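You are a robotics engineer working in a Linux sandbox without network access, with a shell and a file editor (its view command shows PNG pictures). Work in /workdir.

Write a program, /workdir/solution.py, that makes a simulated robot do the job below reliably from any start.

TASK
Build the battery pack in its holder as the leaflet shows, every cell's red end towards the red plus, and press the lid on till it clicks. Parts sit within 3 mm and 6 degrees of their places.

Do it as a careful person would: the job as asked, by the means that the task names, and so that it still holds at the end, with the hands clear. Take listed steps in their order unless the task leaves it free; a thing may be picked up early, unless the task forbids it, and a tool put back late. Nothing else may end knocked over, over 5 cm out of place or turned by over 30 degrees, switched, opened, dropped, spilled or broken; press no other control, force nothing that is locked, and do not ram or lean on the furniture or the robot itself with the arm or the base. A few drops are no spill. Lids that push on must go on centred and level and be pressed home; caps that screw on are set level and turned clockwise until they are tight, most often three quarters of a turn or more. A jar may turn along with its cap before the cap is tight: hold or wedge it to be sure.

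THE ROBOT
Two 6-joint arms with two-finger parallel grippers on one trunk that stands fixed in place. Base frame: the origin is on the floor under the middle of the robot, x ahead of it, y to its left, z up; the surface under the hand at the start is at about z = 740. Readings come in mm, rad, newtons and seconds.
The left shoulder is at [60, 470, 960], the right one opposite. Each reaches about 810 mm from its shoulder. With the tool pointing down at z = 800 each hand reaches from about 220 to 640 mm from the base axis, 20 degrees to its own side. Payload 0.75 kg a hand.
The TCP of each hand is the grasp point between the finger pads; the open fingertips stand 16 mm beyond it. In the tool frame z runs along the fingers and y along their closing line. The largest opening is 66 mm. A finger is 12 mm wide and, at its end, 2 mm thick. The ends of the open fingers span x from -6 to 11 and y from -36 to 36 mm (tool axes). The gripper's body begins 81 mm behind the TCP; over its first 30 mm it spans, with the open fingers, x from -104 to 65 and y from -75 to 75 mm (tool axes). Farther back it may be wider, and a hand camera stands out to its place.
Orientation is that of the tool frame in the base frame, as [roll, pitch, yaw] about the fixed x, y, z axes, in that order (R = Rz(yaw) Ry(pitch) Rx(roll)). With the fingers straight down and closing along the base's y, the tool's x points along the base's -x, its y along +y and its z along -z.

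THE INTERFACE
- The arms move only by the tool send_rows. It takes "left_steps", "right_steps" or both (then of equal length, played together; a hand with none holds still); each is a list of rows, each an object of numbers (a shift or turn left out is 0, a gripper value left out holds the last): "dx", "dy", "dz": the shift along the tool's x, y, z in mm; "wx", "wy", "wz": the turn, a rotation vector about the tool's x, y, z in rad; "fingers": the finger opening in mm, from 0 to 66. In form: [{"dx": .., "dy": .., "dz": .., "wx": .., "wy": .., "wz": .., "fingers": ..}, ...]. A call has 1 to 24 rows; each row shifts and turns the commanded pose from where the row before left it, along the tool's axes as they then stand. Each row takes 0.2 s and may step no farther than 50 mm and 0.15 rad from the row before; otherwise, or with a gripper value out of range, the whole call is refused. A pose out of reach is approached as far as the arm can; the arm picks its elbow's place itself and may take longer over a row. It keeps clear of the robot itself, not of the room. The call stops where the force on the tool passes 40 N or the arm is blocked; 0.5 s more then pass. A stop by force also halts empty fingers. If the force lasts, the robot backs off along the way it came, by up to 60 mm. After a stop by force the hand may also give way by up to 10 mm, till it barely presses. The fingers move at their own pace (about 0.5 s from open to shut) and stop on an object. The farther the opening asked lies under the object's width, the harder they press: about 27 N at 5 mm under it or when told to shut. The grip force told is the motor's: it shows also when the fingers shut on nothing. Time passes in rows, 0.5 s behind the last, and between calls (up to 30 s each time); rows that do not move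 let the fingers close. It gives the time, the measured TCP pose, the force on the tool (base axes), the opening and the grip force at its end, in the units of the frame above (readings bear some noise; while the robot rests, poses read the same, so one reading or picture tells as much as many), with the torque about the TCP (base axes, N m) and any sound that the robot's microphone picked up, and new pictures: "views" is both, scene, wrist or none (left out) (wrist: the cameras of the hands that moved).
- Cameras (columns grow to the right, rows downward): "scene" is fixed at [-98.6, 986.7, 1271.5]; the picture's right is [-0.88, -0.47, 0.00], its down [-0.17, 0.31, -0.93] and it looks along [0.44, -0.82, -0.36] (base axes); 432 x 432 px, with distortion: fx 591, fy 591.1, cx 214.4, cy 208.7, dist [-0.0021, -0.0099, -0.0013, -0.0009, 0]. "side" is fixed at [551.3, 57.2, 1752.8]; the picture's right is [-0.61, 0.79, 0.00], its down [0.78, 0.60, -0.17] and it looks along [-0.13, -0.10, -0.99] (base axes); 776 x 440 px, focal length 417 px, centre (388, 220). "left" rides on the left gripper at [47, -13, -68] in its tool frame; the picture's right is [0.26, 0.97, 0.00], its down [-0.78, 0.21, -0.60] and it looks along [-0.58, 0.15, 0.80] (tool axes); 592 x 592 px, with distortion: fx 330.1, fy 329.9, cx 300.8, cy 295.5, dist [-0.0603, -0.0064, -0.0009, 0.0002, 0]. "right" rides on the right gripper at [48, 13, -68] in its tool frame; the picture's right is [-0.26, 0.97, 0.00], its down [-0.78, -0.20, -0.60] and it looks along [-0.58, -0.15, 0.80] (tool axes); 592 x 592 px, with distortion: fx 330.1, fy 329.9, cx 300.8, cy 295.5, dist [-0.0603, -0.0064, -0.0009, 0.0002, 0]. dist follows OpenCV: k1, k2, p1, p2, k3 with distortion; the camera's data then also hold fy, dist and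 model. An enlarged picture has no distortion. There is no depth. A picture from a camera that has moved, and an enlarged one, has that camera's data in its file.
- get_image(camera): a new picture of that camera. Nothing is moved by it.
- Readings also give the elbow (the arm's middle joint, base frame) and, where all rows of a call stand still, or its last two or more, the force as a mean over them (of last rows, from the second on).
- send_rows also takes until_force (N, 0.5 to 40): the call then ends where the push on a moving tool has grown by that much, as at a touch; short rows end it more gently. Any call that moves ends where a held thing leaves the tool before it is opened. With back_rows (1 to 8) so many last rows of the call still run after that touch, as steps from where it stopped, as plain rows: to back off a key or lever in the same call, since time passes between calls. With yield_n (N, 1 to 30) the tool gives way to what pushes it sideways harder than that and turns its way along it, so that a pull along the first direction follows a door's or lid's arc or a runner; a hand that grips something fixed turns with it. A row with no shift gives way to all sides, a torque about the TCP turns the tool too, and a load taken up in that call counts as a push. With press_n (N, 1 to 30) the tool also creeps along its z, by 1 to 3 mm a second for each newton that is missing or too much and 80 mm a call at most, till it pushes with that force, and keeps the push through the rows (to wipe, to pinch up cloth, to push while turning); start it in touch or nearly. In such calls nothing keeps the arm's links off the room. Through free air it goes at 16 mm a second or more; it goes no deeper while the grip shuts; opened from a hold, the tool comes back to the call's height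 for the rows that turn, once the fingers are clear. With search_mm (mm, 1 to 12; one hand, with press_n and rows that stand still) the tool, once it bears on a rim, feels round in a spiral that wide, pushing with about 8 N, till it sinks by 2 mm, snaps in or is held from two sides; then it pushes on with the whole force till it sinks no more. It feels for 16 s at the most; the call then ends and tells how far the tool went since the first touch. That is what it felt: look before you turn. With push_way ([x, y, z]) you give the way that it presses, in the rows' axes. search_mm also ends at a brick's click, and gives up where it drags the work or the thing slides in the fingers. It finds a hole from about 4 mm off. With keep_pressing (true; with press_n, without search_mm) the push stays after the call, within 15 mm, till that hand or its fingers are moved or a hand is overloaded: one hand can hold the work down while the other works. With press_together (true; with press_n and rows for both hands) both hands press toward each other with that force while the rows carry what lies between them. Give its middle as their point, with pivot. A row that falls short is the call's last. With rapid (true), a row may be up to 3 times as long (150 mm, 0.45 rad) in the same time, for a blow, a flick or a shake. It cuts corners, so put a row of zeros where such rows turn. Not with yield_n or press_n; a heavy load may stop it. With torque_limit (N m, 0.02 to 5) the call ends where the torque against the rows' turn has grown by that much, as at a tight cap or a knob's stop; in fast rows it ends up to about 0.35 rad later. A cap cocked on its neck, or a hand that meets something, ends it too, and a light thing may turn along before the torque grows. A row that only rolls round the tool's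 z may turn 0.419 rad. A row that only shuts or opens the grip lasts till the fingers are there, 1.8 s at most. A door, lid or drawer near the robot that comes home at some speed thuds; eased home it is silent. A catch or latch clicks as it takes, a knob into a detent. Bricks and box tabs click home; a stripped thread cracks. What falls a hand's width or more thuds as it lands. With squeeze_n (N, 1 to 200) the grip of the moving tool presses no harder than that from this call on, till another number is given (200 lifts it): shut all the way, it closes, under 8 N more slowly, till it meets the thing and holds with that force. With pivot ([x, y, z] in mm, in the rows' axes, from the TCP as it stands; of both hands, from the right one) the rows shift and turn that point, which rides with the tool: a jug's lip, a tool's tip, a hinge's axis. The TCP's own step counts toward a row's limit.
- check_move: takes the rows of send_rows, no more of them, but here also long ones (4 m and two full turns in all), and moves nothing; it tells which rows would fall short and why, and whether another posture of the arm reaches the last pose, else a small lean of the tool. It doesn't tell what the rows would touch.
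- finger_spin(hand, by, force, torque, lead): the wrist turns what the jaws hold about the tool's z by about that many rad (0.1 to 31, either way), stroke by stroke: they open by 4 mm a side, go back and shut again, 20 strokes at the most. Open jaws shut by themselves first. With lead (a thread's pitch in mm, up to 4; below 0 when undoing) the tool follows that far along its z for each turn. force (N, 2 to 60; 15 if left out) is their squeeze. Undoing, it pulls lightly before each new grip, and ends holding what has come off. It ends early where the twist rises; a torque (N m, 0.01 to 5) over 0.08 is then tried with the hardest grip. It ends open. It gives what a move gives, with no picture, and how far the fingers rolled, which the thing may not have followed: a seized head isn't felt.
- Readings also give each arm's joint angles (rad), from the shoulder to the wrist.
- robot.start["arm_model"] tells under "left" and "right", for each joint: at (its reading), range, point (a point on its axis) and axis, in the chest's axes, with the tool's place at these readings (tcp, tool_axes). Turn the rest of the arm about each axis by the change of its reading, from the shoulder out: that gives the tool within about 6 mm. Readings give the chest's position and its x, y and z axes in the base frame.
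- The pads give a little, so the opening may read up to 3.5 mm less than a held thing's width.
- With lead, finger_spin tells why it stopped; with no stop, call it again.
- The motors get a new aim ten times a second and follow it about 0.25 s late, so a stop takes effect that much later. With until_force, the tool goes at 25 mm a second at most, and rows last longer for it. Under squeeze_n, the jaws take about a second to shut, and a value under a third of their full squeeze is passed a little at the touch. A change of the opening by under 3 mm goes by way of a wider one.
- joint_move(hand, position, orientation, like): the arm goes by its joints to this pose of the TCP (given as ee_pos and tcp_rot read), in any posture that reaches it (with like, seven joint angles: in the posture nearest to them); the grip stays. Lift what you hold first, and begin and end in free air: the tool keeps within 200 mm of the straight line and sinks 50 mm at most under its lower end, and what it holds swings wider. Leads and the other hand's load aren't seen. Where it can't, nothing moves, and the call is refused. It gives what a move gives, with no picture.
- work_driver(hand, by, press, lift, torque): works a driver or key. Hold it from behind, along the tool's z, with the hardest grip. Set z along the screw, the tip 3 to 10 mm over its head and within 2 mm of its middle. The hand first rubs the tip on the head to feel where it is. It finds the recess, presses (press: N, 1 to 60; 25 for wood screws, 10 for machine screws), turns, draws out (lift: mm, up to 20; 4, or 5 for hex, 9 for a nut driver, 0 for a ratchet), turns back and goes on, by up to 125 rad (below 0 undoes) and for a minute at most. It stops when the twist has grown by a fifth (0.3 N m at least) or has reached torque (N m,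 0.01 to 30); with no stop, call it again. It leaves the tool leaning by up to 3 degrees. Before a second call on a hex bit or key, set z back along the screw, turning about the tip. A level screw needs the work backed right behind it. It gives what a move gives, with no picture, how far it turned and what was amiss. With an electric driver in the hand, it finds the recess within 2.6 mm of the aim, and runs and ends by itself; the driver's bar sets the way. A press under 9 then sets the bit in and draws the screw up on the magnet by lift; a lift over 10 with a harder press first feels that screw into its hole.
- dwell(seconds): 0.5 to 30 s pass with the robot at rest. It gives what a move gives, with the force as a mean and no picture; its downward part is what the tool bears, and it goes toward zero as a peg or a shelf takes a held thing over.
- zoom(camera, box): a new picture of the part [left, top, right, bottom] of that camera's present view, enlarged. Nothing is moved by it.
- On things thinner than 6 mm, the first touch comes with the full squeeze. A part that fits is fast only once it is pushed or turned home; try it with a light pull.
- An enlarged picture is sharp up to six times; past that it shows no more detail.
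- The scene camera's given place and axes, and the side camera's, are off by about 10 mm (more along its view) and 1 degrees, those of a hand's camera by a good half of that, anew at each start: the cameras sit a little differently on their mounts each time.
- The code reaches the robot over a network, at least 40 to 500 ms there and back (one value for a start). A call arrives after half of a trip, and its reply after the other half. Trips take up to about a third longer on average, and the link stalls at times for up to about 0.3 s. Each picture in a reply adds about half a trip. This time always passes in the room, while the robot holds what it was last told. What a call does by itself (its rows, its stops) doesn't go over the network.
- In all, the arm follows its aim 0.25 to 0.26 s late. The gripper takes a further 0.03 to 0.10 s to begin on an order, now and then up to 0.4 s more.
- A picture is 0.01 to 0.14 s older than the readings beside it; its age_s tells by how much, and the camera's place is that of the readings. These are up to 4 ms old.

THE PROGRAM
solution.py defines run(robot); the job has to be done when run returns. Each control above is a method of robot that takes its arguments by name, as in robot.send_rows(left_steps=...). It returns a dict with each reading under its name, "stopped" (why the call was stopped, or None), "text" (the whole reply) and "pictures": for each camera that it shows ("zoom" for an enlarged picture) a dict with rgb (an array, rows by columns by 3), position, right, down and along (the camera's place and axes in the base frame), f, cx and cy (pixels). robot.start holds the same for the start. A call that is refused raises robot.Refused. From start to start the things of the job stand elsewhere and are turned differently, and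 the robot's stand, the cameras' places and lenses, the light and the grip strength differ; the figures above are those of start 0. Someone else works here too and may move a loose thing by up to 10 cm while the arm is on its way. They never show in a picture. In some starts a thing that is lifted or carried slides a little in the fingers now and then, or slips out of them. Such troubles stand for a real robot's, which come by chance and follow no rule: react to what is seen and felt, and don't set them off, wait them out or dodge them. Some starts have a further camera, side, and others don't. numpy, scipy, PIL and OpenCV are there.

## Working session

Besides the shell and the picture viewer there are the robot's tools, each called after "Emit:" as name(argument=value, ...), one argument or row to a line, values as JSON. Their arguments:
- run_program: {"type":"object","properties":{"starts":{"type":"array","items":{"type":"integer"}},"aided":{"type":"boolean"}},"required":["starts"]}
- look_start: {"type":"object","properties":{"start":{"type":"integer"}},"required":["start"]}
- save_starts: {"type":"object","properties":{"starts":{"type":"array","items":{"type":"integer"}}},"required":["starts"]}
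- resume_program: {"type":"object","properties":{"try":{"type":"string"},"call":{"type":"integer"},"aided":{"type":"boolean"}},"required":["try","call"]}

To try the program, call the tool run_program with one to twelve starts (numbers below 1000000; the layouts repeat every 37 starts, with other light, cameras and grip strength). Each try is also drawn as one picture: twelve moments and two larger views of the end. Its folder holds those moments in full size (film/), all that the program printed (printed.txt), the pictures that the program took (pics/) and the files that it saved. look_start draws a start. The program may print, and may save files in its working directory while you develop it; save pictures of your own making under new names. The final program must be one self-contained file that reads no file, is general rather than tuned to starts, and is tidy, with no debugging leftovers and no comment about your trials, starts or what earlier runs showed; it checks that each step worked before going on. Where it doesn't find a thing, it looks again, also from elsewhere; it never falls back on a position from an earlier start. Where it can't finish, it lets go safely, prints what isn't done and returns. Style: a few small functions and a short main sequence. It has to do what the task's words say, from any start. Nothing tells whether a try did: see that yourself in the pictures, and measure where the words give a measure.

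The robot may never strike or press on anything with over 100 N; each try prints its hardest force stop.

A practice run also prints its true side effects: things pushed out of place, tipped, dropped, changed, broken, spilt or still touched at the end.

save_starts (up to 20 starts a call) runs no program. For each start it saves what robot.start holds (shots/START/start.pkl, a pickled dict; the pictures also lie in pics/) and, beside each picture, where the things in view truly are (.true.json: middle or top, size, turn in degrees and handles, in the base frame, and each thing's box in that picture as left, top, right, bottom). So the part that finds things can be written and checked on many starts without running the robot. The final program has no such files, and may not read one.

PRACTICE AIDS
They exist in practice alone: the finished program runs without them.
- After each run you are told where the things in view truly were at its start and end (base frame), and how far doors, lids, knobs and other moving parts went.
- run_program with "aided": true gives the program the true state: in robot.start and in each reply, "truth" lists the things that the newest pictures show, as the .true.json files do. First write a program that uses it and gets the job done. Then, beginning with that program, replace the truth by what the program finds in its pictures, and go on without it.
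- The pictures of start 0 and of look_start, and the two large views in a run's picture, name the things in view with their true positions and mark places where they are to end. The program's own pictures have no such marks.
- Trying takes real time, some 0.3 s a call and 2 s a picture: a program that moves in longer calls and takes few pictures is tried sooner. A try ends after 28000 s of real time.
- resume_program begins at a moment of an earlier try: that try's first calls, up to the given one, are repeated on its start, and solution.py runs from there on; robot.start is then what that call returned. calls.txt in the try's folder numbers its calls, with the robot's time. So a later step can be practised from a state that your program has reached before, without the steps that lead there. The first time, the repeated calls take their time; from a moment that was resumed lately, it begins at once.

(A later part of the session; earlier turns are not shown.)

```bash
cd /workdir && cat src/c_sight.py src/d_world.py
```

```text
# ---------------------------------------------------------------- pictures

class Picture:
    """A hand camera's picture with its lens; points are in the camera's own axes."""

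    def __init__(self, data):
        self.rgb = cv2.GaussianBlur(data["rgb"].astype("f4"), (0, 0), .6)
        self.focal = np.array([data["f"], data.get("fy", data["f"])])
        self.centre = np.array([data["cx"], data["cy"]])
        self.lens = data.get("dist", np.zeros(5))
        self.size = np.array(self.rgb.shape[1::-1])

    def pixels(self, points):
        x, y = np.moveaxis(points[..., :2] / np.maximum(points[..., 2:], 1), -1, 0)
        k1, k2, p1, p2, k3 = self.lens
        r2 = np.minimum(x * x + y * y, 2.2)
        gain = 1 + r2 * (k1 + r2 * (k2 + r2 * k3))
        bent = np.stack([x * gain + 2 * p1 * x * y + p2 * (r2 + 2 * x * x),
                         y * gain + 2 * p2 * x * y + p1 * (r2 + 2 * y * y)], -1)
        return self.centre + self.focal * bent

    def shows(self, pixels, border=4):
        return ((pixels > border) & (pixels < self.size - border)).all(-1)

    def colours(self, pixels):
        flat = pixels.reshape(len(pixels), -1, 2).astype("f4")
        found = cv2.remap(self.rgb, flat, None, cv2.INTER_LINEAR, borderMode=cv2.BORDER_REPLICATE)
        return found.reshape(pixels.shape[:-1] + (3,))


def quality(rgb, look):
    """How much a colour has of a look; a step of 1 is a plain edge."""
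    total = rgb.sum(-1) + 40
    red, green, blue = np.moveaxis(rgb, -1, 0) / total
    if look in ("light", "dark"):
        return np.log(total) * (5 if look == "light" else -5)
    if look == "beige":
        return 14 * (blue - red) - 5 * np.log(.8 * np.median(total) / total).clip(0)
    if look == "vivid":
        return 14 * np.maximum(green - red, red - green - .25).clip(-.03, .15)
    if look == "white":
        return 5 * np.log(rgb[..., 2] + 15)
    return 15 * {"red": red - green, "green": green - red, "blue": blue - red, "pale": blue - red}[look]


def visible_edges(shape, place):
    """(start, end, look) of the edges that face a camera; the inside is to their left."""
    eye = inverse(place)[:3, 3]
    for edges, look in shape.edges:
        towards = eye - edges[:, 0]
        for start, end, _ in edges[(towards * edges[:, 2]).sum(1) > .12 * length(towards)]:
            yield start, end, look
    for corners, look in shape.outlines:
        seen = carry(place, corners)
        if seen[:, 2].min() > 5:
            hull = corners[ConvexHull(seen[:, :2] / seen[:, 2:]).vertices[::-1]]
            for start, end in zip(hull, np.roll(hull, -1, 0)):
                yield start, end, look


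def hidden(points, shape, place, margin):
    """Which points, given in camera axes, lie behind a shape."""
    back = inverse(place)
    eye, rays = back[:3, 3], points @ back[:3, :3].T
    behind = np.zeros(len(points), bool)
    for faces in shape.faces:
        slope = rays @ faces[:, :3].T + 1e-9
        meet = (margin - faces[:, 3] - faces[:, :3] @ eye) / slope
        enter = np.where(slope < 0, meet, 0).max(1)
        behind |= enter < np.where(slope > 0, meet, 1).min(1).clip(None, 1)
    return behind


class Strokes:
    """Short pieces of a shape's edges, with the colour steps found across each of them."""

    def __init__(self, picture, shape, place, covers, spread):
        pieces, looks = [np.zeros((0, 2, 3))], []
        step = max(5.0, length(place[:3, 3]) / 30)
        for start, end, look in visible_edges(shape, place):
            stops = np.linspace(start, end, int(length(end - start) / step) + 2)
            pieces.append(np.stack([stops[:-1], stops[1:]], 1))
            looks += [look] * (len(stops) - 1)
        pieces = np.concatenate(pieces)
        seen = carry(place, pieces)
        ends = picture.pixels(seen)
        keep = picture.shows(ends).all(1) & (length(ends[:, 1] - ends[:, 0]) > 1.5)
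        keep &= ~hidden(seen.mean(1), shape, place, -.3)
        for other, other_place, margin in covers:
            keep &= ~hidden(seen.reshape(-1, 3), other, other_place, margin).reshape(-1, 2).any(1)
        self.points, self.looks, ends = pieces[keep].mean(1), np.array(looks)[keep], ends[keep]
        self.span = ends[:, 1] - ends[:, 0]
        self.size = length(self.span).clip(None, 12) / 12
        self.inward = self.span[:, ::-1] * (1, -1) / length(self.span)[:, None]
        self.middle = picture.pixels(carry(place, self.points))
        moved = [picture.pixels(carry(place @ nudge(twist), self.points)) for twist in 1e-5 * np.eye(6)]
        self.slopes = ((moved - self.middle) * self.inward).sum(-1).T / 1e-5
        if len(self.points):
            doubt = np.sqrt(((self.slopes @ spread) * self.slopes).sum(1))
            self.find_steps(picture, np.clip(2.5 * np.quantile(doubt, .9) + 3, 4, 30))

    def find_steps(self, picture, reach, count=5):
        offsets = np.arange(-int(reach) - 2, int(reach) + 2.1, .5)
        line = self.middle[:, None] + np.linspace(-.35, .35, 5)[:, None] * self.span[:, None]
        grid = line[:, :, None] + offsets[:, None] * self.inward[:, None, None]
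        profile = picture.colours(grid).mean(1)
        slope = length(np.gradient(profile, axis=1))
        before, here, after = slope[:, 2:-4], slope[:, 3:-3], slope[:, 4:-2]
        peak = (here > before) & (here >= after)
        where = offsets[3:-3] + .25 * (after - before) / np.maximum(2 * here - before - after, 1e-6)
        inner, outer = profile[:, 6:], profile[:, :-6]
        step = .3 * np.tanh(10 * length(inner - outer) / (length(inner + outer) + 40))
        for look in set(self.looks):
            rows = self.looks == look
            wanted = np.tanh(quality(inner[rows], look) - quality(outer[rows], look))
            step[rows] = np.maximum(step[rows], wanted)
        power = step * peak
        best = np.argsort(-power, axis=1)[:, :count]
        self.steps, self.power = (np.take_along_axis(a, best, 1) for a in (where * peak, power))

    def pull(self, shifts, blur):
        """Where each stroke is drawn to, and how hard, when it stands at these shifts."""
        draw = self.power * np.exp(-.5 * ((self.steps - shifts[..., None]) / blur) ** 2) + 1e-9
        sharp = draw ** 2
        return (sharp * self.steps).sum(-1) / sharp.sum(-1), draw.max(-1)

    def settle(self, centre, spread, tries):
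        """The twist that lays the strokes on colour steps best, from many beginnings."""
        root = np.linalg.cholesky(spread + 1e-12 * np.eye(6))
        slopes, base = self.slopes @ root, self.slopes @ centre
        guess = np.random.default_rng(0).normal(size=(tries, 6)) * (np.arange(tries) > 0)[:, None]
        shifts = (base + guess @ slopes.T) * (tries > 1)
        for blur in (3, 2.2, 1.6, 1.2, 1, .8, .8) if tries > 1 else (1, .8, .8):
            target, draw = self.pull(shifts, blur)
            weighted = (draw * self.size / blur ** 2)[..., None] * slopes
            system = np.eye(6) + weighted.transpose(0, 2, 1) @ slopes
            guess = np.linalg.solve(system, weighted.transpose(0, 2, 1) @ (target - base)[..., None])[..., 0]
            shifts = base + guess @ slopes.T
        score = self.pull(shifts, .8)[1] @ self.size - .15 * (guess ** 2).sum(1)
        return centre + root @ guess[score.argmax()]


class Sighting:
    """A shape matched to a picture: its place in camera axes, and how well it is known."""

    def __init__(self, picture, shape, place, spread, covers):
        expected, window, self.support, self.amount = place, spread, 0.0, 0.0
        for tries in (120, 1, 1):
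            self.place = place
            strokes = Strokes(picture, shape, place, covers, window)
            if strokes.size.sum() < 1.5:
                return
            twist = strokes.settle(between(place, expected), spread, tries)
            place, window = place @ nudge(twist), 0 * spread
        target, draw = strokes.pull(strokes.slopes @ twist, .8)
        self.amount = strokes.size.sum()
        self.support = draw @ strokes.size / self.amount
        weighted = (draw * strokes.size / .8 ** 2)[:, None] * strokes.slopes
        self.firmness, self.drive = weighted.T @ strokes.slopes, weighted.T @ target
        self.strokes, self.twist = strokes, twist


def right_way_round(picture, shape, place):
    """From -1 to 1: whether a shape's marks show where they should, not at the other end."""
    points, look = shape.marks
    here, there = (picture.pixels(carry(place, points * flip)) for flip in ((1, 1, 1), (-1, -1, 1)))
    both = picture.shows(here) & picture.shows(there)
    if not both.any():
        return 0.0
    ours, theirs = (quality(picture.colours(p[None, both]), look).mean() for p in (here, there))
    return np.tanh(2 * (ours - max(theirs, 1.5 if look == "red" else -np.inf)))


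def plan_view(picture, camera, centre, reach, grain, covers):
    """A level square around a point as seen from above, and where it is really in view."""
    steps = np.arange(-int(reach / grain), int(reach / grain) + 1) * grain
    x, y = np.meshgrid(steps, steps)
    points = carry(inverse(camera), np.stack([x, y, 0 * x], -1) + centre)
    pixels = picture.pixels(points)
    coarse = points[::4, ::4]
    covered = np.zeros(coarse.shape[:2], bool)
    for shape, place, margin in covers:
        covered |= hidden(coarse.reshape(-1, 3), shape, place, margin).reshape(covered.shape)
    free = cv2.resize((~covered).astype("u1"), x.shape, interpolation=cv2.INTER_NEAREST) > 0
    return picture.colours(pixels), free & picture.shows(pixels) & (points[..., 2] > 30)


def patches(picture, camera, patch, centre, reach, covers, count):
    """Level poses, the best first, where a rectangle of this look stands out near a point."""
    long, wide, height, look = patch
    grain = max(1, wide / 30)
    rgb, free = plan_view(picture, camera, np.add(centre, (0, 0, height)), reach + long / 2, grain, covers)
    if free.sum() < 2 * long * wide / grain ** 2:
        return []
    values = np.zeros(free.shape, "f4")
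    values[free] = quality(rgb[free], look)
    values[free] -= np.median(values[free])
    third, width, strip = (2 * int(v / grain / 2) + 1 for v in (long / 3, wide, max(3, wide / 4)))
    aside, beyond = (width + strip) // 2 + 1, (3 * third + strip) // 2 + 2
    middle, hits = (len(free) - 1) / 2, []
    for yaw in np.linspace(0, np.pi, int(np.pi * long / max(4.5, wide / 2)), endpoint=False):
        turn = cv2.getRotationMatrix2D((middle, middle), yaw / DEG, 1)
        turned = cv2.warpAffine(values, turn, free.shape)
        inside, flank, end = (cv2.blur(turned, size) for size in ((third, width), (third, strip), (strip, width)))
        flanks = np.roll(flank, aside, 0), np.roll(flank, -aside, 0)
        inside -= .25 * (flanks[0] + flanks[1]) + .5 * np.maximum(*flanks)
        score = np.minimum(inside, np.minimum(np.roll(inside, third, 1), np.roll(inside, -third, 1)))
        end -= .5 * (np.roll(flank, aside, 0) + np.roll(flank, -aside, 0))
        score += .3 * inside - .3 * np.maximum(np.roll(end, beyond, 1), np.roll(end, -beyond, 1)).clip(0)
        for _ in range(count):
            _, best, _, (column, row) = cv2.minMaxLoc(score)
            cv2.rectangle(score, (column - 2 * third, row - aside), (column + 2 * third, row + aside), -9, -1)
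            shift = spin(2, yaw) @ ((column - middle) * grain, (row - middle) * grain, 0)
            if best > .3 and length(shift) < reach:
                hits.append((best, pose(*(centre + shift), yaw)))
    kept = []
    for _, hit in sorted(hits, key=lambda hit: -hit[0]):
        apart = [abs(carry(inverse(other), hit[:3, 3])[:2]) / (long, max(wide, 12)) for other in kept]
        if len(kept) < count and all(gap.max() > .6 for gap in apart):
            kept.append(hit)
    return kept


# ---------------------------------------------------------------- the filter

def spread_of(x, y, z, roll, pitch, yaw):
    """A covariance from deviations in mm and degrees."""
    return np.diag([x, y, z, roll * DEG, pitch * DEG, yaw * DEG]) ** 2


SHAPE_DOUBT = spread_of(.15, .15, .15, .08, .08, .08)


class Filter:
    """A Kalman filter over the small errors of all frames, six numbers for each."""

    def __init__(self):
        self.frames, self.spread = [], np.zeros((0, 0))

    def add(self, frame):
        self.frames.append(frame)
        self.spread = np.pad(self.spread, (0, 6))
        return slice(len(self.spread) - 6, len(self.spread))

    def link(self, camera, thing):
        """How the errors move a thing, in its own axes, as a camera sees it."""
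        return adjoint(inverse(thing.place())) @ (thing.motion() - camera.motion())

    def doubt(self, camera, thing):
        link = self.link(camera, thing)
        return link @ self.spread @ link.T

    def learn(self, camera, thing, sighting):
        soften = np.linalg.inv(np.eye(6) + sighting.firmness @ SHAPE_DOUBT)
        firmness, drive = soften @ sighting.firmness, soften @ sighting.drive
        done = np.zeros(len(self.spread))
        for _ in range(3):
            link = self.link(camera, thing)
            miss = between(sighting.place, inverse(camera.place()) @ thing.place()) - link @ done
            shared = self.spread @ link.T
            gain = shared @ np.linalg.inv(np.eye(6) + firmness @ link @ shared)
            change = gain @ (drive - firmness @ miss) - done
            for frame in self.frames:
                frame.adjust(change[frame.slot])
            done += change
        self.spread -= gain @ firmness @ shared.T
        self.spread = (self.spread + self.spread.T) / 2


class Frame:
    """A pose that rides on another frame, or on the ground where it has no parent."""

    def __init__(self, errors, parent=None, local=None, spread=0.0):
        self.errors, self.slot = errors, errors.add(self)
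        self.put(parent, local, spread)

    def put(self, parent, local, spread):
        self.parent, self.local = parent, np.eye(4) if local is None else local
        self.errors.spread[self.slot] = self.errors.spread[:, self.slot] = 0
        self.loosen(spread)

    def loosen(self, spread):
        self.errors.spread[self.slot, self.slot] += spread

    def fade(self, keep, spread):
        """Forgets all but a share of an error that wanders about zero."""
        self.local = nudge(keep * between(np.eye(4), self.local))
        self.errors.spread[self.slot] *= keep
        self.errors.spread[:, self.slot] *= keep
        self.loosen((1 - keep ** 2) * spread)

    def adjust(self, twist):
        self.local = self.local @ nudge(twist)

    def place(self):
        return self.parent.place() @ self.local if self.parent else self.local

    def motion(self):
        """The twist, in base axes, that each error of the filter gives this frame."""
        motion = self.parent.motion() if self.parent else np.zeros((6, len(self.errors.spread)))
        motion[:, self.slot] = adjoint(self.place())
        return motion


class Thing(Frame):
    def __init__(self, errors, kind):
        super().__init__(errors)
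        self.kind, self.shape = kind, SHAPES[kind]
        self.known = self.lost = self.seated = False

    def lose(self):
        """Keeps no more than the place where the thing was last."""
        log("LOST", self.kind, fmt(self.place()))  # dev
        self.put(None, self.place(), 0)
        self.known, self.lost, self.seated = False, True, False

    def distance(self, points):
        """How far points are from the thing, as seen from above."""
        local = carry(inverse(self.place()), points)
        return length((local - local.clip(self.shape.low, self.shape.high))[..., :2])
```

```bash
cd /workdir && cat src/e_kin.py src/f_arm.py src/f_world.py
```

```text
# ---------------------------------------------------------------- the arms' build

SIDES = {"left": -1, "right": 1}
UPPER, FORE, HAND = np.array([59.5, 0, 300]), 300.0, 199.7
LOWEST = np.array([-1.6, -1.6, .56, -2.7, .25, -2.95])
HIGHEST = np.array([1.6, 1.15, 2.8, 2.7, 2.1, 2.95])


def shoulder(side):
    return np.array([60, -470.0 * side, 960])


def chain(side, joints):
    """The tool's pose, and each joint's twist in base axes."""
    turn, place, twists = np.eye(3), shoulder(side), []
    links = (0 * UPPER, UPPER, (0, 0, FORE), 0 * UPPER, 0 * UPPER, (0, 0, HAND))
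    for angle, axis, link in zip(joints, (2, 1, 1, 2, 1, 2), links):
        sense = side if axis == 2 else 1
        twists.append((place, sense * turn[:, axis]))
        turn = turn @ spin(axis, sense * angle)
        place = place + turn @ link
    points, axes = np.array(twists).transpose(1, 0, 2)
    return rigid(turn, place), np.c_[np.cross(points, axes), axes].T


def joints_for(side, tools):
    """Joint angles, elbow up, for tool poses; the elbow is past its limit where they are too far."""
    wrist = tools[..., :3, 3] - HAND * tools[..., :3, 2] - shoulder(side)
    upper, kink = length(UPPER), np.arctan2(UPPER[0], UPPER[2])
    bend = np.arccos(np.clip((length(wrist) ** 2 - upper ** 2 - FORE ** 2) / (2 * upper * FORE), -1, .96))
    swing = np.arctan2(wrist[..., 1], wrist[..., 0])
    lift = (np.arctan2(length(wrist[..., :2]), wrist[..., 2]) - kink
            - np.arctan2(FORE * np.sin(bend), upper + FORE * np.cos(bend)))
    rest = np.swapaxes(spin(2, swing) @ spin(1, lift + bend + kink), -1, -2) @ tools[..., :3, :3]
    return np.stack([side * swing, lift, bend + kink,
                     side * np.arctan2(rest[..., 1, 2], rest[..., 0, 2]),
                     np.arccos(np.clip(rest[..., 2, 2], -1, 1)),
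                     side * np.arctan2(rest[..., 2, 1], -rest[..., 2, 0])], -1)


def read_tool(reply, name):
    return rigid(Rotation.from_euler("xyz", reply[name + "_tcp_rot"]).as_matrix(), reply[name + "_ee_pos"])


def read_camera(data):
    axes = Rotation.from_matrix(np.array([data["right"], data["down"], data["along"]]).T)
    return rigid(axes.as_matrix(), data["position"])


class Joints(Frame):
    """The chain of an arm; its six errors are the offsets of the joint readings."""

    def __init__(self, errors, side, tool):
        super().__init__(errors, spread=.04 ** 2 * np.eye(6))
        self.side, self.read, self.offset = side, joints_for(side, tool), np.zeros(6)

    def adjust(self, twist):
        self.offset = self.offset + twist

    def place(self):
        return chain(self.side, self.read + self.offset)[0]

    def motion(self):
        motion = np.zeros((6, len(self.errors.spread)))
        motion[:, self.slot] = chain(self.side, self.read + self.offset)[1]
        return motion

# ---------------------------------------------------------------- moving an arm

SAG = np.array([1, 1.024, 1, 1, 1, 1])
CREEP = np.array([.04, .016, .14, .02, .08, .01])
NUDGES = rigid(np.broadcast_to(np.eye(3), (15 * 15 * 25, 3, 3)), np.mgrid[-7:8, -7:8, -20:5].reshape(3, -1).T)
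WEIGHTS = np.array([1, 1, .4, 50, 50, 40])
PLAY = spread_of(.4, .4, .4, .12, .12, .12)
BULK = np.array([[-104, 0, -94], [70, 0, -85], [0, 75, -90], [0, -75, -90], [0, 0, -HAND]])
TRUNK = 200
ROW = ("dx", "dy", "dz", "wx", "wy", "wz")


def slack(joints):
    """How far friction keeps each joint from its aim."""
    return 1e-3 * np.array([3.1, 14.2 + 12.6 * joints[1], 8.7, 2.8, 5.2, 4.2])


class Arm:
    """An arm with soft joints, which stick within some slack of their aim and creep from there."""

    def __init__(self, world, robot, name):
        self.world, self.robot, self.name, self.side = world, robot, name, SIDES[name]
        tool = read_tool(robot.start, name)
        self.mount = inverse(tool) @ read_camera(robot.start["pictures"][name])
        self.joints = Joints(world.errors, self.side, tool)
        self.tool = Frame(world.errors, self.joints, spread=PLAY)
        self.camera = Frame(world.errors, self.tool, self.mount, spread_of(4, 4, 7, .4, .4, .4))
        self.aim, self.held, self.parked = self.joints.read, None, False
        self.note(robot.start)

    def note(self, reply):
        self.stands_at(read_tool(reply, self.name))
        self.reply, self.opening = reply, reply[self.name + "_opening"]
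        self.tool.shape = hand_shape(round(self.opening, 1))

    def stands_at(self, tool):
        read = joints_for(self.side, tool)
        self.tool.fade(np.exp(-length(read - self.joints.read) / .8), PLAY)
        self.joints.read = read

    def solve(self, tools):
        """The joint readings at which the tool truly has these poses."""
        return joints_for(self.side, tools @ inverse(self.tool.local)) - self.joints.offset

    def strain(self, tools):
        """A cost that grows near the joints' limits and near the trunk, and is endless past them."""
        joints = self.solve(tools)
        trunk = length(carry(tools, BULK)[..., :2]).min(-1, keepdims=True) - TRUNK
        spare = np.concatenate([np.minimum(joints - LOWEST, HIGHEST - joints), trunk / 60], -1)
        return np.where(spare.min(-1) > 0, (1 - spare / .5).clip(0) ** 2 @ (2, 2, 3, 1, 2, 1, 4), np.inf)

    def rows(self, aim):
        for count in itertools.count(1):
            poses = [chain(self.side, joints)[0] for joints in np.linspace(self.aim, aim, count + 1)]
            steps = np.array([between(*pair) for pair in itertools.pairwise(poses)])
            if length(steps[:, :3]).max() < 45 and length(steps[:, 3:]).max() < .14:
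                self.aim = aim
                return [dict(zip(ROW, step)) for step in steps.round(6).tolist()]

    def send(self, rows, **options):
        """Plays rows, and tells whether they ran to their end."""
        for first in range(0, len(rows), 24):
            self.note(self.robot.send_rows(**{self.name + "_steps": rows[first:first + 24]}, **options))
            if self.reply["stopped"]:
                self.aim = self.joints.read
                return False
        return True

    def follow(self, path, free=True):
        """Leads the joints through readings, each aim set beyond them by the slack."""
        rows, last = [], self.joints.read
        start = last  # dev
        for joints in path:
            way = np.sign(joints - last) * (abs(joints - last) > 1.5e-3)
            taut, aim = (np.where(way, (at + way * slack(at)) / SAG, self.aim) for at in (last, joints))
            if abs(taut - self.aim).max() > .008 and abs(joints - last).max() < .08:
                rows += self.rows(taut)
            rows += self.rows(aim)
            last = np.where(way, joints, last)
        ended = self.send(rows)
        log_move(self, start, last, "F", way < 0, way != 0, free)  # dev
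        if ended and free:
            miss = (self.joints.read - last) * abs(way)
            self.aim = self.aim + miss - .4 * miss.clip(-.015, .015)
        return ended

    def glide(self, *goals, free=True):
        """Goes straight from pose to pose."""
        poses = []
        for start, goal in itertools.pairwise((self.tool.place(), *goals)):
            twist = between(start, goal)
            count = int(max(length(twist[:3]), 100 * length(twist[3:])) / 6) + 1
            poses += [start @ nudge(twist * share) for share in np.linspace(0, 1, count + 1)[1:]]
        return self.follow(self.solve(np.array(poses)), free)

    def lift(self, height):
        """Goes straight up; the first stretch may still be in touch with something."""
        start = self.tool.place()
        self.glide(raised(start, 14), free=False)
        self.glide(raised(start, height))

    def shift(self, frame, goal, free=True):
        """Takes a frame on the tool to a pose close by. The aim does not turn, which would jolt the arm."""
        start, room = self.joints.read, slack(self.joints.read)
        effect = adjoint(inverse(frame.place())) @ self.joints.motion()[:, self.joints.slot] * WEIGHTS[:, None]
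        aims = joints_for(self.side, NUDGES @ chain(self.side, self.aim)[0])
        pulls = aims * SAG - start
        moves = pulls - (1 - CREEP) * pulls.clip(-room, room)
        unsure = .11 * (pulls.clip(-room, room) - (self.aim * SAG - start).clip(-room, room))
        misses = moves @ effect.T - between(frame.place(), goal) * WEIGHTS
        best = (length(misses) ** 2 + unsure ** 2 @ (effect ** 2).sum(0)).argmin()
        ended = self.send(self.rows(aims[best]))
        log_move(self, start, start + moves[best], "S", moves[best] < 0, abs(pulls[best]) > room, free, between(goal, frame.place())[:3])  # dev
        if ended and free:
            self.aim = self.aim + np.where(abs(pulls[best]) > room, .7, .3) * (self.joints.read - start - moves[best])

    def square(self, frame, goal, tolerance):
        """Comes down on a pose anew till a frame on the tool is turned like it, to within an angle."""
        for _ in range(4):
            log("square", between(frame.place(), goal) / [1, 1, 1, DEG, DEG, DEG])  # dev
            miss = between(frame.place(), goal)
            if length(miss[3:] * (.3, .5, 1)) < tolerance and length(miss[:3]) < 6:
                return
            tool = goal @ inverse(frame.place()) @ self.tool.place()
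            self.glide(raised(tool, 7), tool)

    def approach(self, frame, goal, tolerance):
        """Lets a frame on the tool down to a pose in short steps; gives how far off it ends sideways."""
        for _ in range(7):
            miss = frame.place()[:3, 3] - goal[:3, 3]
            if miss[2] < 1.2 and (length(miss[:2]) < tolerance or miss[2] < -1.2):
                break
            self.shift(frame, raised(goal, max(0, miss[2] - 3)))
        return length((frame.place() - goal)[:2, 3])

    def points(self):
        points = hand_points(self.opening)
        if self.held:
            points = np.r_[points, carry(self.held.local, self.held.shape.corners)]
        return points

    def route(self, goal):
        """Tool poses that lead up, over and down to a pose."""
        start, end = self.joints.read, self.solve(goal)
        route = np.linspace(start, end, int(abs(end - start).max() / .09) + 2) + self.joints.offset
        tools = np.array([chain(self.side, joints)[0] for joints in route]) @ self.tool.local
        lifts = maximum_filter1d((55 - self.world.headroom(carry(tools, self.points())).min(1)).clip(0), 3)
        poses = [raised(tools[0], lift) for lift in np.arange(20, lifts[0], 20)]
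        poses += [raised(tool, lift) for tool, lift in zip(tools, lifts)]
        return np.array(poses + [raised(goal, lift) for lift in np.arange(0, lifts[-1], 20)[::-1]])

    def travel(self, goal):
        self.parked = False
        for _ in range(4):
            ended = self.follow(self.solve(self.route(goal)))
            if self.held:
                self.check_hold()
            if ended and length(between(self.tool.place(), goal)[:3]) < 15:
                return
        raise Trouble("an arm is held up")

    def park(self):
        if not self.parked:
            self.travel(pose(290, -400 * self.side, 1000, .3 * self.side) @ DOWN)
            self.parked = True

    def fingers(self, opening):
        if not self.send([{"fingers": float(opening)}]):
            self.send([{"fingers": float(opening)}])

    def grasp(self, thing):
        """Shuts the fingers, which turn a part square to their pads and centre it."""
        self.fingers(0)
        local = inverse(self.tool.place()) @ thing.place()
        across = np.array([0, np.sign(local[1, 1]), 0])
        along = local[:3, 0] * (1, 0, 1) / length(local[::2, 0])
        turn = np.c_[along, across, np.cross(along, across)]
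        pinched = carry(inverse(local), TIP) * (1, 0, 1) + (0, GRIPS[thing.kind].middle, 0)
        thing.put(self.tool, rigid(turn, TIP * (1, 0, 1) - turn @ pinched), spread_of(.7, .3, .6, 1.5, 1.5, .7))
        self.held = thing
        log("grasp", thing.kind, self.opening, fmt(inverse(thing.local) @ DOWN), "was", fmt(inverse(local) @ DOWN))  # dev

    def check_hold(self):
        if self.opening < GRIPS[self.held.kind].width / 2:
            thing, self.held = self.held, None
            thing.lose()
            raise Setback(f"the {thing.kind} is not in the hand")

# ---------------------------------------------------------------- the table

class World:
    """The things of the job, the two arms, and the room that is left between them."""

    def __init__(self, robot):
        self.errors = Filter()
        kinds = ["holder", "shell", "lid", "board", "connector", "cutout"] + 4 * ["plate"] + 9 * ["cell"]
        self.things = [Thing(self.errors, kind) for kind in kinds]
        self.holder, self.shell, self.lid = self.things[:3]
        self.holder.put(None, pose(500, 0, TABLE, -90 * DEG), spread_of(100, 100, .3, .03, .03, 20))
        for thing in self.things[1:]:
            thing.local = self.holder.local @ pose(yaw=90 * DEG * (thing.kind == "plate"))
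        self.arms = [Arm(self, robot, name) for name in SIDES]
        self.stands, self.bare = [], []

    def known(self):
        return [thing for thing in self.things if thing.known]

    def use(self, arm):
        for other in self.arms:
            if other is not arm:
                other.park()
        return arm

    def headroom(self, points):
        """Heights over the table, over the leaflet behind the holder or the boxes beyond the tray.

        The leaflet is taken to stand close, but behind any spot where the table was seen to be bare.
        """
        back = inverse(self.holder.place())
        along, across, height = np.moveaxis(carry(back, points.reshape(-1, 3)), -1, 0)
        front = 100
        for spot in carry(back, np.reshape(self.bare, (-1, 3))):
            front = np.maximum(front, min(spot[1], 135) + 30 - .2 * abs(along - spot[0]))
        leaflet = np.minimum(1.6 * (across - front), 8 * (along + 160)).clip(0, 280)
        boxes = (5 * (along - 390)).clip(0, 80)
        return (height - np.maximum(leaflet, boxes)).reshape(points.shape[:-1])

    def clearance(self, points, ignored):
        """How far points are from the known things, up to 10 mm."""
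        flat = points.reshape(-1, 3)
        x, y, z = flat.T.astype("f4", order="C")
        gaps = np.full(len(flat), 10.0)
        for thing in self.known():
            if thing not in ignored:
                corners = carry(thing.place(), thing.shape.corners).astype("f4")
                low, high = corners.min(0) - 10, corners.max(0) + 10
                near = np.flatnonzero((z < high[2]) & (x > low[0]) & (x < high[0]) & (y > low[1]) & (y < high[1]))
                local = carry(inverse(thing.place()), flat[near]).T
                for faces in thing.shape.faces:
                    gaps[near] = np.minimum(gaps[near], (faces[:, :3] @ local + faces[:, 3:]).max(0))
        return gaps.reshape(points.shape[:-1])

    def vacant(self, place, margin):
        """Whether a thing may lie here: on the table, and not inside another."""
        middle = place[:3, 3]
        on_table = carry(inverse(self.holder.place()), middle)[1] > -250 and self.headroom(middle) > -60
        return on_table and min(thing.distance(middle) for thing in self.known()) > margin
```

```bash
cd /workdir && cat src/g_look.py src/h_plan.py
```

```text
# ---------------------------------------------------------------- looking

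REST = {"shell": 0, "lid": 0, "board": 15, "plate": 15, "cell": 15, "connector": 9, "cutout": 8.5}
SURE = {"holder": .45, "shell": .45, "lid": .6, "plate": .8, "board": .6, "cell": .55, "connector": .7, "cutout": .8}
ANYWHERE = spread_of(30, 30, 0, 0, 0, 20)


class View:
    """What a hand's camera shows while its arm stands still."""

    def __init__(self, arm):
        data = arm.robot.get_image(camera=arm.name)["pictures"][arm.name]
        arm.stands_at(read_camera(data) @ inverse(arm.mount))
        self.arm, self.world, self.camera, self.picture = arm, arm.world, arm.camera, Picture(data)
        log_view(self)  # dev

    def seen(self, place):
        return inverse(self.camera.place()) @ place

    def covers(self, thing):
        others = [other for other in self.world.known() + [self.arm.tool] if other is not thing]
        return [(other.shape, self.seen(other.place()), 1.0) for other in others]

    def match(self, thing, slack=0.0):
        spread = self.world.errors.doubt(self.camera, thing) + slack
        return Sighting(self.picture, thing.shape, self.seen(thing.place()), spread, self.covers(thing))

    def track(self, thing, least, slack=None):
        """Refines the place of a thing, which may have shifted by a slack; tells if it is there."""
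        best = self.match(thing)
        if slack is not None:
            shifted = self.match(thing, slack)
            if shifted.support > max(least, best.support + .05):
                log("shifted", best.support, shifted.support)  # dev
                thing.loosen(slack)
                best = shifted
        log_sight(self, thing, best, best.support > least)  # dev
        if best.support > least:
            self.world.errors.learn(self.camera, thing, best)
        return best.support > least

    def candidates(self, thing, centre, reach, count, upright):
        """Sightings of things of one kind near a point, the best first."""
        shape, covers, found = thing.shape, self.covers(thing), []
        motion = self.camera.motion()
        for hit in patches(self.picture, self.camera.place(), shape.patch, centre, reach, covers, count):
            tries = []
            nearest = np.pi * (np.cos(heading(hit) - heading(thing.place())) < 0)
            for turn in (0, np.pi) if shape.marks else (nearest,):
                place = self.seen(hit @ pose(yaw=turn))
                ray = inverse(place)[:3, 3] / length(place[:3, 3])
                unseen = block_diag(np.outer(ray, ray), 1, 1, 0) @ adjoint(inverse(hit @ pose(yaw=turn))) @ motion
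                spread = unseen @ self.world.errors.spread @ unseen.T + upright
                spread += spread_of(3 + shape.patch[0] / 25, 2 + shape.patch[0] / 50, 0, 0, 0, 2 + 130 / shape.patch[0])
                sighting = Sighting(self.picture, shape, place, spread, covers)
                sighting.way = right_way_round(self.picture, shape, sighting.place) if shape.marks else 1
                tries.append(sighting)
            found.append(max(tries, key=lambda sighting: sighting.support + .3 * sighting.way))
        return sorted(found, key=lambda sighting: -sighting.support)

    def find(self, kind, centre, reach=270):
        """Gives a place to each unknown thing of a kind that this picture shows."""
        wanted = [thing for thing in self.world.things if thing.kind == kind and not thing.known]
        unsure = any(thing.lost for thing in wanted) and REST[kind] == 15
        upright = spread_of(0, 0, 4 if unsure else .7, .5, .5, 0)
        middle = np.r_[centre[:2], TABLE + REST[kind] - 4 * unsure]
        for sighting in self.candidates(wanted[0], middle, reach, len(wanted) + 2, upright) if wanted else []:
            place = self.camera.place() @ sighting.place
            plain = sighting.support > SURE[kind] and sighting.way > .3
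            plain = plain and self.world.vacant(place, 15 if kind == "plate" else 5)
            log_sight(self, wanted[0] if wanted else kind, sighting, plain)  # dev
            if wanted and plain:
                thing = wanted.pop(0)
                thing.put(None, pose(*place[:2, 3], middle[2], heading(place)), ANYWHERE + upright)
                self.world.errors.learn(self.camera, thing, sighting)
                thing.known = True
                if kind in ("connector", "cutout", "cell") and not thing.lost:
                    self.world.bare.append(thing.place()[:3, 3])


VIEW_TURNS = np.array([spin(2, yaw * DEG) @ spin(0, roll * DEG) @ spin(1, pitch * DEG) @ DOWN[:3, :3]
                       for yaw in range(0, 360, 20) for roll in (-30, -15, 0, 15, 30)
                       for pitch in (-30, -15, 0, 15, 30, 45)])


def viewpoints(arm, point, distance):
    """Tool poses that have a point above the fingers in the picture, with a cost for each."""
    ray = arm.mount[:3, :3] @ (0, -.37, .93)
    tools = rigid(VIEW_TURNS, point - VIEW_TURNS @ (arm.mount[:3, 3] + distance * ray))
    cost = arm.strain(tools) + 8 * (1 + (VIEW_TURNS @ ray)[:, 2])
    cost[arm.world.headroom(carry(tools, arm.points())).min(1) < 50] = np.inf
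    return tools, cost


def look_at(world, point, distance, arms):
    """Takes the arm that has the easiest view of a point there."""
    choices = []
    for arm in arms:
        tools, cost = viewpoints(arm, point, distance)
        cost += .3 * length(arm.solve(tools) - arm.joints.read) + .5 * arm.parked
        choices.append((cost.min(), arm, tools[cost.argmin()]))
    cost, arm, tool = min(choices, key=lambda choice: choice[0])
    if cost == np.inf:
        return None
    world.use(arm).travel(tool)
    return View(arm)


def meet_fingers(arm):
    """Finds where the camera sits on the hand, from the fingers' outlines at two openings."""
    pictures = []
    for opening in (42, 66):
        arm.fingers(opening)
        pictures.append((View(arm).picture, arm.tool.shape))
    spread = adjoint(arm.mount) @ spread_of(2, 2, 3, .4, .4, .4) @ adjoint(arm.mount).T
    fits = []
    for shift in itertools.product(range(-9, 10, 6), range(-9, 10, 6), range(-14, 15, 7)):
        first = Sighting(*pictures[1], inverse(arm.mount @ pose(*shift)), spread, [])
        fits.append((first, Sighting(*pictures[0], first.place, spread / 50, [])))
    best = max(fits, key=lambda pair: pair[0].support + pair[1].support)
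    log("fingers", [g.support for g in best], between(arm.mount, inverse(best[0].place)) / [1, 1, 1, DEG, DEG, DEG])  # dev
    if best[0].support + best[1].support < 1.4:
        return False
    for sighting in best:
        arm.world.errors.learn(arm.camera, arm.tool, sighting)
    return True


def meet_holder(world, arm):
    """Finds fingers and holder with an arm whose errors are not known yet."""
    holder, fingers_known = world.holder, False
    for shift in ((0, 0), (0, 80), (0, -80), (60, 0), (-60, 0)):
        centre = holder.place()[:3, 3] + (*shift, 0)
        view = look_at(world, centre, 330, [arm])
        fingers_known = fingers_known or view and meet_fingers(arm)
        if view and fingers_known:
            for sighting in view.candidates(holder, centre, 200, 2, spread_of(0, 0, .3, .1, .1, 0))[:1]:
                log_sight(view, holder, sighting, sighting.support > SURE["holder"])  # dev
                if sighting.support > SURE["holder"] and sighting.way > 0:
                    world.errors.learn(arm.camera, holder, sighting)
                    holder.known = True
                    return
    raise Trouble("the holder was not found")


def calibrate(world, arm):
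    """Learns an arm's errors from its fingers and from the holder, seen from many sides."""
    meet_holder(world, arm)
    visited, seen = [arm.joints.read], 0
    for distance in (300, 260, 230, 280, 220, 250, 300, 300):
        tools, cost = viewpoints(arm, world.holder.place()[:3, 3], distance)
        apart = length((arm.solve(tools)[:, None] - visited) * (1, 1, 1, 1, 1.5, .5)).min(1)
        arm.travel(tools[(cost - 2.5 * apart.clip(None, .6 * len(visited))).argmin()])
        seen += View(arm).track(world.holder, .4)
        visited.append(arm.joints.read)
        if seen == 6:
            return
    if seen < 4:
        raise Trouble("the arms could not be calibrated")


SPOTS = ((-140, 0), (-30, 250), (-190, 250), (170, 240), (90, 40), (110, 380), (-110, 370), (260, 290),
         (-20, -270), (-130, -270), (60, -270), (-170, 120), (60, 150), (-170, -130))


def survey(world, kinds):
    """Looks where things were last, and then all over the table, till those of these kinds are known."""
    spots = [(*thing.place()[:2, 3], TABLE) for thing in world.things if thing.kind in kinds and thing.lost]
    usual = [world.holder.place()[:3, 3] + (*spot, 0) for spot in SPOTS]
    for spot, distance in [(np.array(spot), 260) for spot in spots] + [(spot, far) for far in (320, 250) for spot in usual]:
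        missing = [kind for kind in kinds if any(thing.kind == kind and not thing.known for thing in world.things)]
        if not missing:
            return
        view = look_at(world, spot, distance, world.arms)
        for kind in missing if view else []:
            if world.shell.known or kind == "shell":
                view.find(kind, spot)

# ---------------------------------------------------------------- planning

class Grips:
    """The ways to hold a kind of part, as tool poses in its axes with a cost for each.

    The fingers close across a width about the line y = middle and reach down
    to a height, up to a shift along the part. The hand may lean by the pitch of
    a grip, and may roll about a pivot height: the part then turns with the pads.
    """

    def __init__(self, kind, width, low, shift, roll, pivot, middle=0.0):
        self.width, self.middle, self.spare = width, middle, 4 if kind == "cell" else 9
        poses, costs = [], []
        for face, pitch, share in itertools.product((0, np.pi), np.arange(-49, 57, 7) * DEG, np.linspace(-1, 1, 5)):
            tool = pose(share * shift, 0, low + 5.1 * abs(np.sin(pitch)), pitch=pitch) @ DOWN @ pose(*-TIP)
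            end = carry(inverse(tool), SHAPES[kind].high * (-1, 0, 1))
            unseen = end[0] > 47 + .05 * (end[2] + 68) or end[0] < 14
            poses.append(pose(y=middle, yaw=face) @ tool)
            costs.append((pitch / DEG - 10) ** 2 / 800 + share ** 2 + unseen)
        self.poses, self.costs = np.array(poses), np.array(costs)
        shares = np.array([0, -.5, .5, -1, 1])
        rises = width / 2 * abs(np.sin(shares * roll * DEG)) * (kind != "cell")
        self.rolls = np.array([pose(0, middle, pivot + rise, roll=share * roll * DEG) @ pose(0, -middle, -pivot)
                               for share, rise in zip(shares, rises)])
        self.roll_costs = 3 * shares ** 2


GRIPS = {"shell": Grips("shell", 24.5, 4.5, 20, 8, 8, -LANE / 2), "lid": Grips("lid", 13.8, 19, 50, 12, 22),
         "plate": Grips("plate", 2, 2.3, 18, 6, -5), "board": Grips("board", 3, 1.3, 42, 8, -5),
         "connector": Grips("connector", 18, 2.3, 6, 20, -6), "cutout": Grips("cutout", 10, 2.3, 2, 20, -6),
         "cell": Grips("cell", 18.2, -5, 16, 16, 0)}
RELAY = 5.0


def endings(kind):
    """The poses about its seat in which a part may be let go, and a cost for each."""
    rolls = list(zip(GRIPS[kind].rolls, GRIPS[kind].roll_costs))[:1 if kind in ("shell", "lid") else None]
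    turns = (0, np.pi) if kind in ("connector", "cutout") else (0,)
    drops = (5.5, 7.5, 9.5) if kind == "cell" else (0,)
    ways = [(pose(z=drop, yaw=turn) @ roll, cost + .4 * (drop - drops[0]))
            for roll, cost in rolls for turn in turns for drop in drops]
    return tuple(np.array(column) for column in zip(*ways))


def ease(arm, places, grips, opening, ignored):
    """The cost of holding a part at each of some places with each of some grips."""
    tools = places[:, None] @ grips
    costs = arm.strain(tools) + .2 * arm.strain(raised(tools, 35))
    reached = costs < np.inf
    points = carry(tools[reached], hand_points(opening))
    things, table = arm.world.clearance(points, ignored), arm.world.headroom(points)
    fingers = np.minimum(things, table)[:, :FINGER_POINTS]
    body = np.minimum(things - 8, table - 18)[:, FINGER_POINTS:] / 2
    gaps = np.minimum(fingers.min(1), body.min(1))
    costs[reached] += np.where(gaps > -3, 3 * (1 - gaps).clip(0) ** 2, np.inf)
    return costs


def stopovers(world, loose):
    """Poses in front of the holder where one of some like parts can be put down, and a cost for each."""
    shape, front = loose[0].shape, world.holder.place()[0, 3]
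    places = np.array([pose(front - back, y, TABLE - shape.low[2], yaw * DEG) for back in (110, 135, 160)
                       for y in range(-75, 76, 25) for yaw in range(0, 360, 20)])
    line = carry(places, np.linspace((shape.low[0], 0, 0), (shape.high[0], 0, 0), 7))
    gaps = [other.distance(line) for other in world.known() if [other] != loose]
    gaps += [length((line - stand)[..., :2]) - 45 for stand in world.stands] + [250 - (front - line[..., 0])]
    room = np.min(gaps, (0, 2)) - shape.high[1]
    return places, ((28 - room) / 8).clip(0) ** 2


def plan(world, loose, seat, relay):
    """The best (cost, part, arm, grip, direct) to bring one of some like parts to a seat.

    Also gives, for each stopover, the cost of going on from there.
    """
    kind = loose[0].kind
    grips, ways = GRIPS[kind], []
    stops, crowding = stopovers(world, loose)
    ends, end_costs = endings(kind)
    setting = {arm: (ease(arm, seat @ ends, grips.poses, grips.width + grips.spare, loose).T + end_costs).min(1)
               for arm in world.arms}
    resting = {arm: ease(arm, stops, grips.poses, grips.width + 10, loose) + grips.costs for arm in world.arms}
    onward = crowding + np.min([resting[arm] + setting[arm] for arm in world.arms], (0, 2))
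    for arm, thing in itertools.product(world.arms, loose):
        taking = ease(arm, thing.place() @ grips.rolls, grips.poses, grips.width + 8, [thing]).T + grips.roll_costs
        by_table = relay + (resting[arm].T + onward).min(1)
        for direct, rest in ((True, setting[arm] + grips.costs), (False, by_table)):
            total = taking + rest[:, None]
            grip, roll = np.unravel_index(total.argmin(), total.shape)
            ways.append((total.min(), thing, arm, grips.rolls[roll] @ grips.poses[grip], direct))
    return *min(ways, key=lambda way: way[0]), (stops, onward)
```

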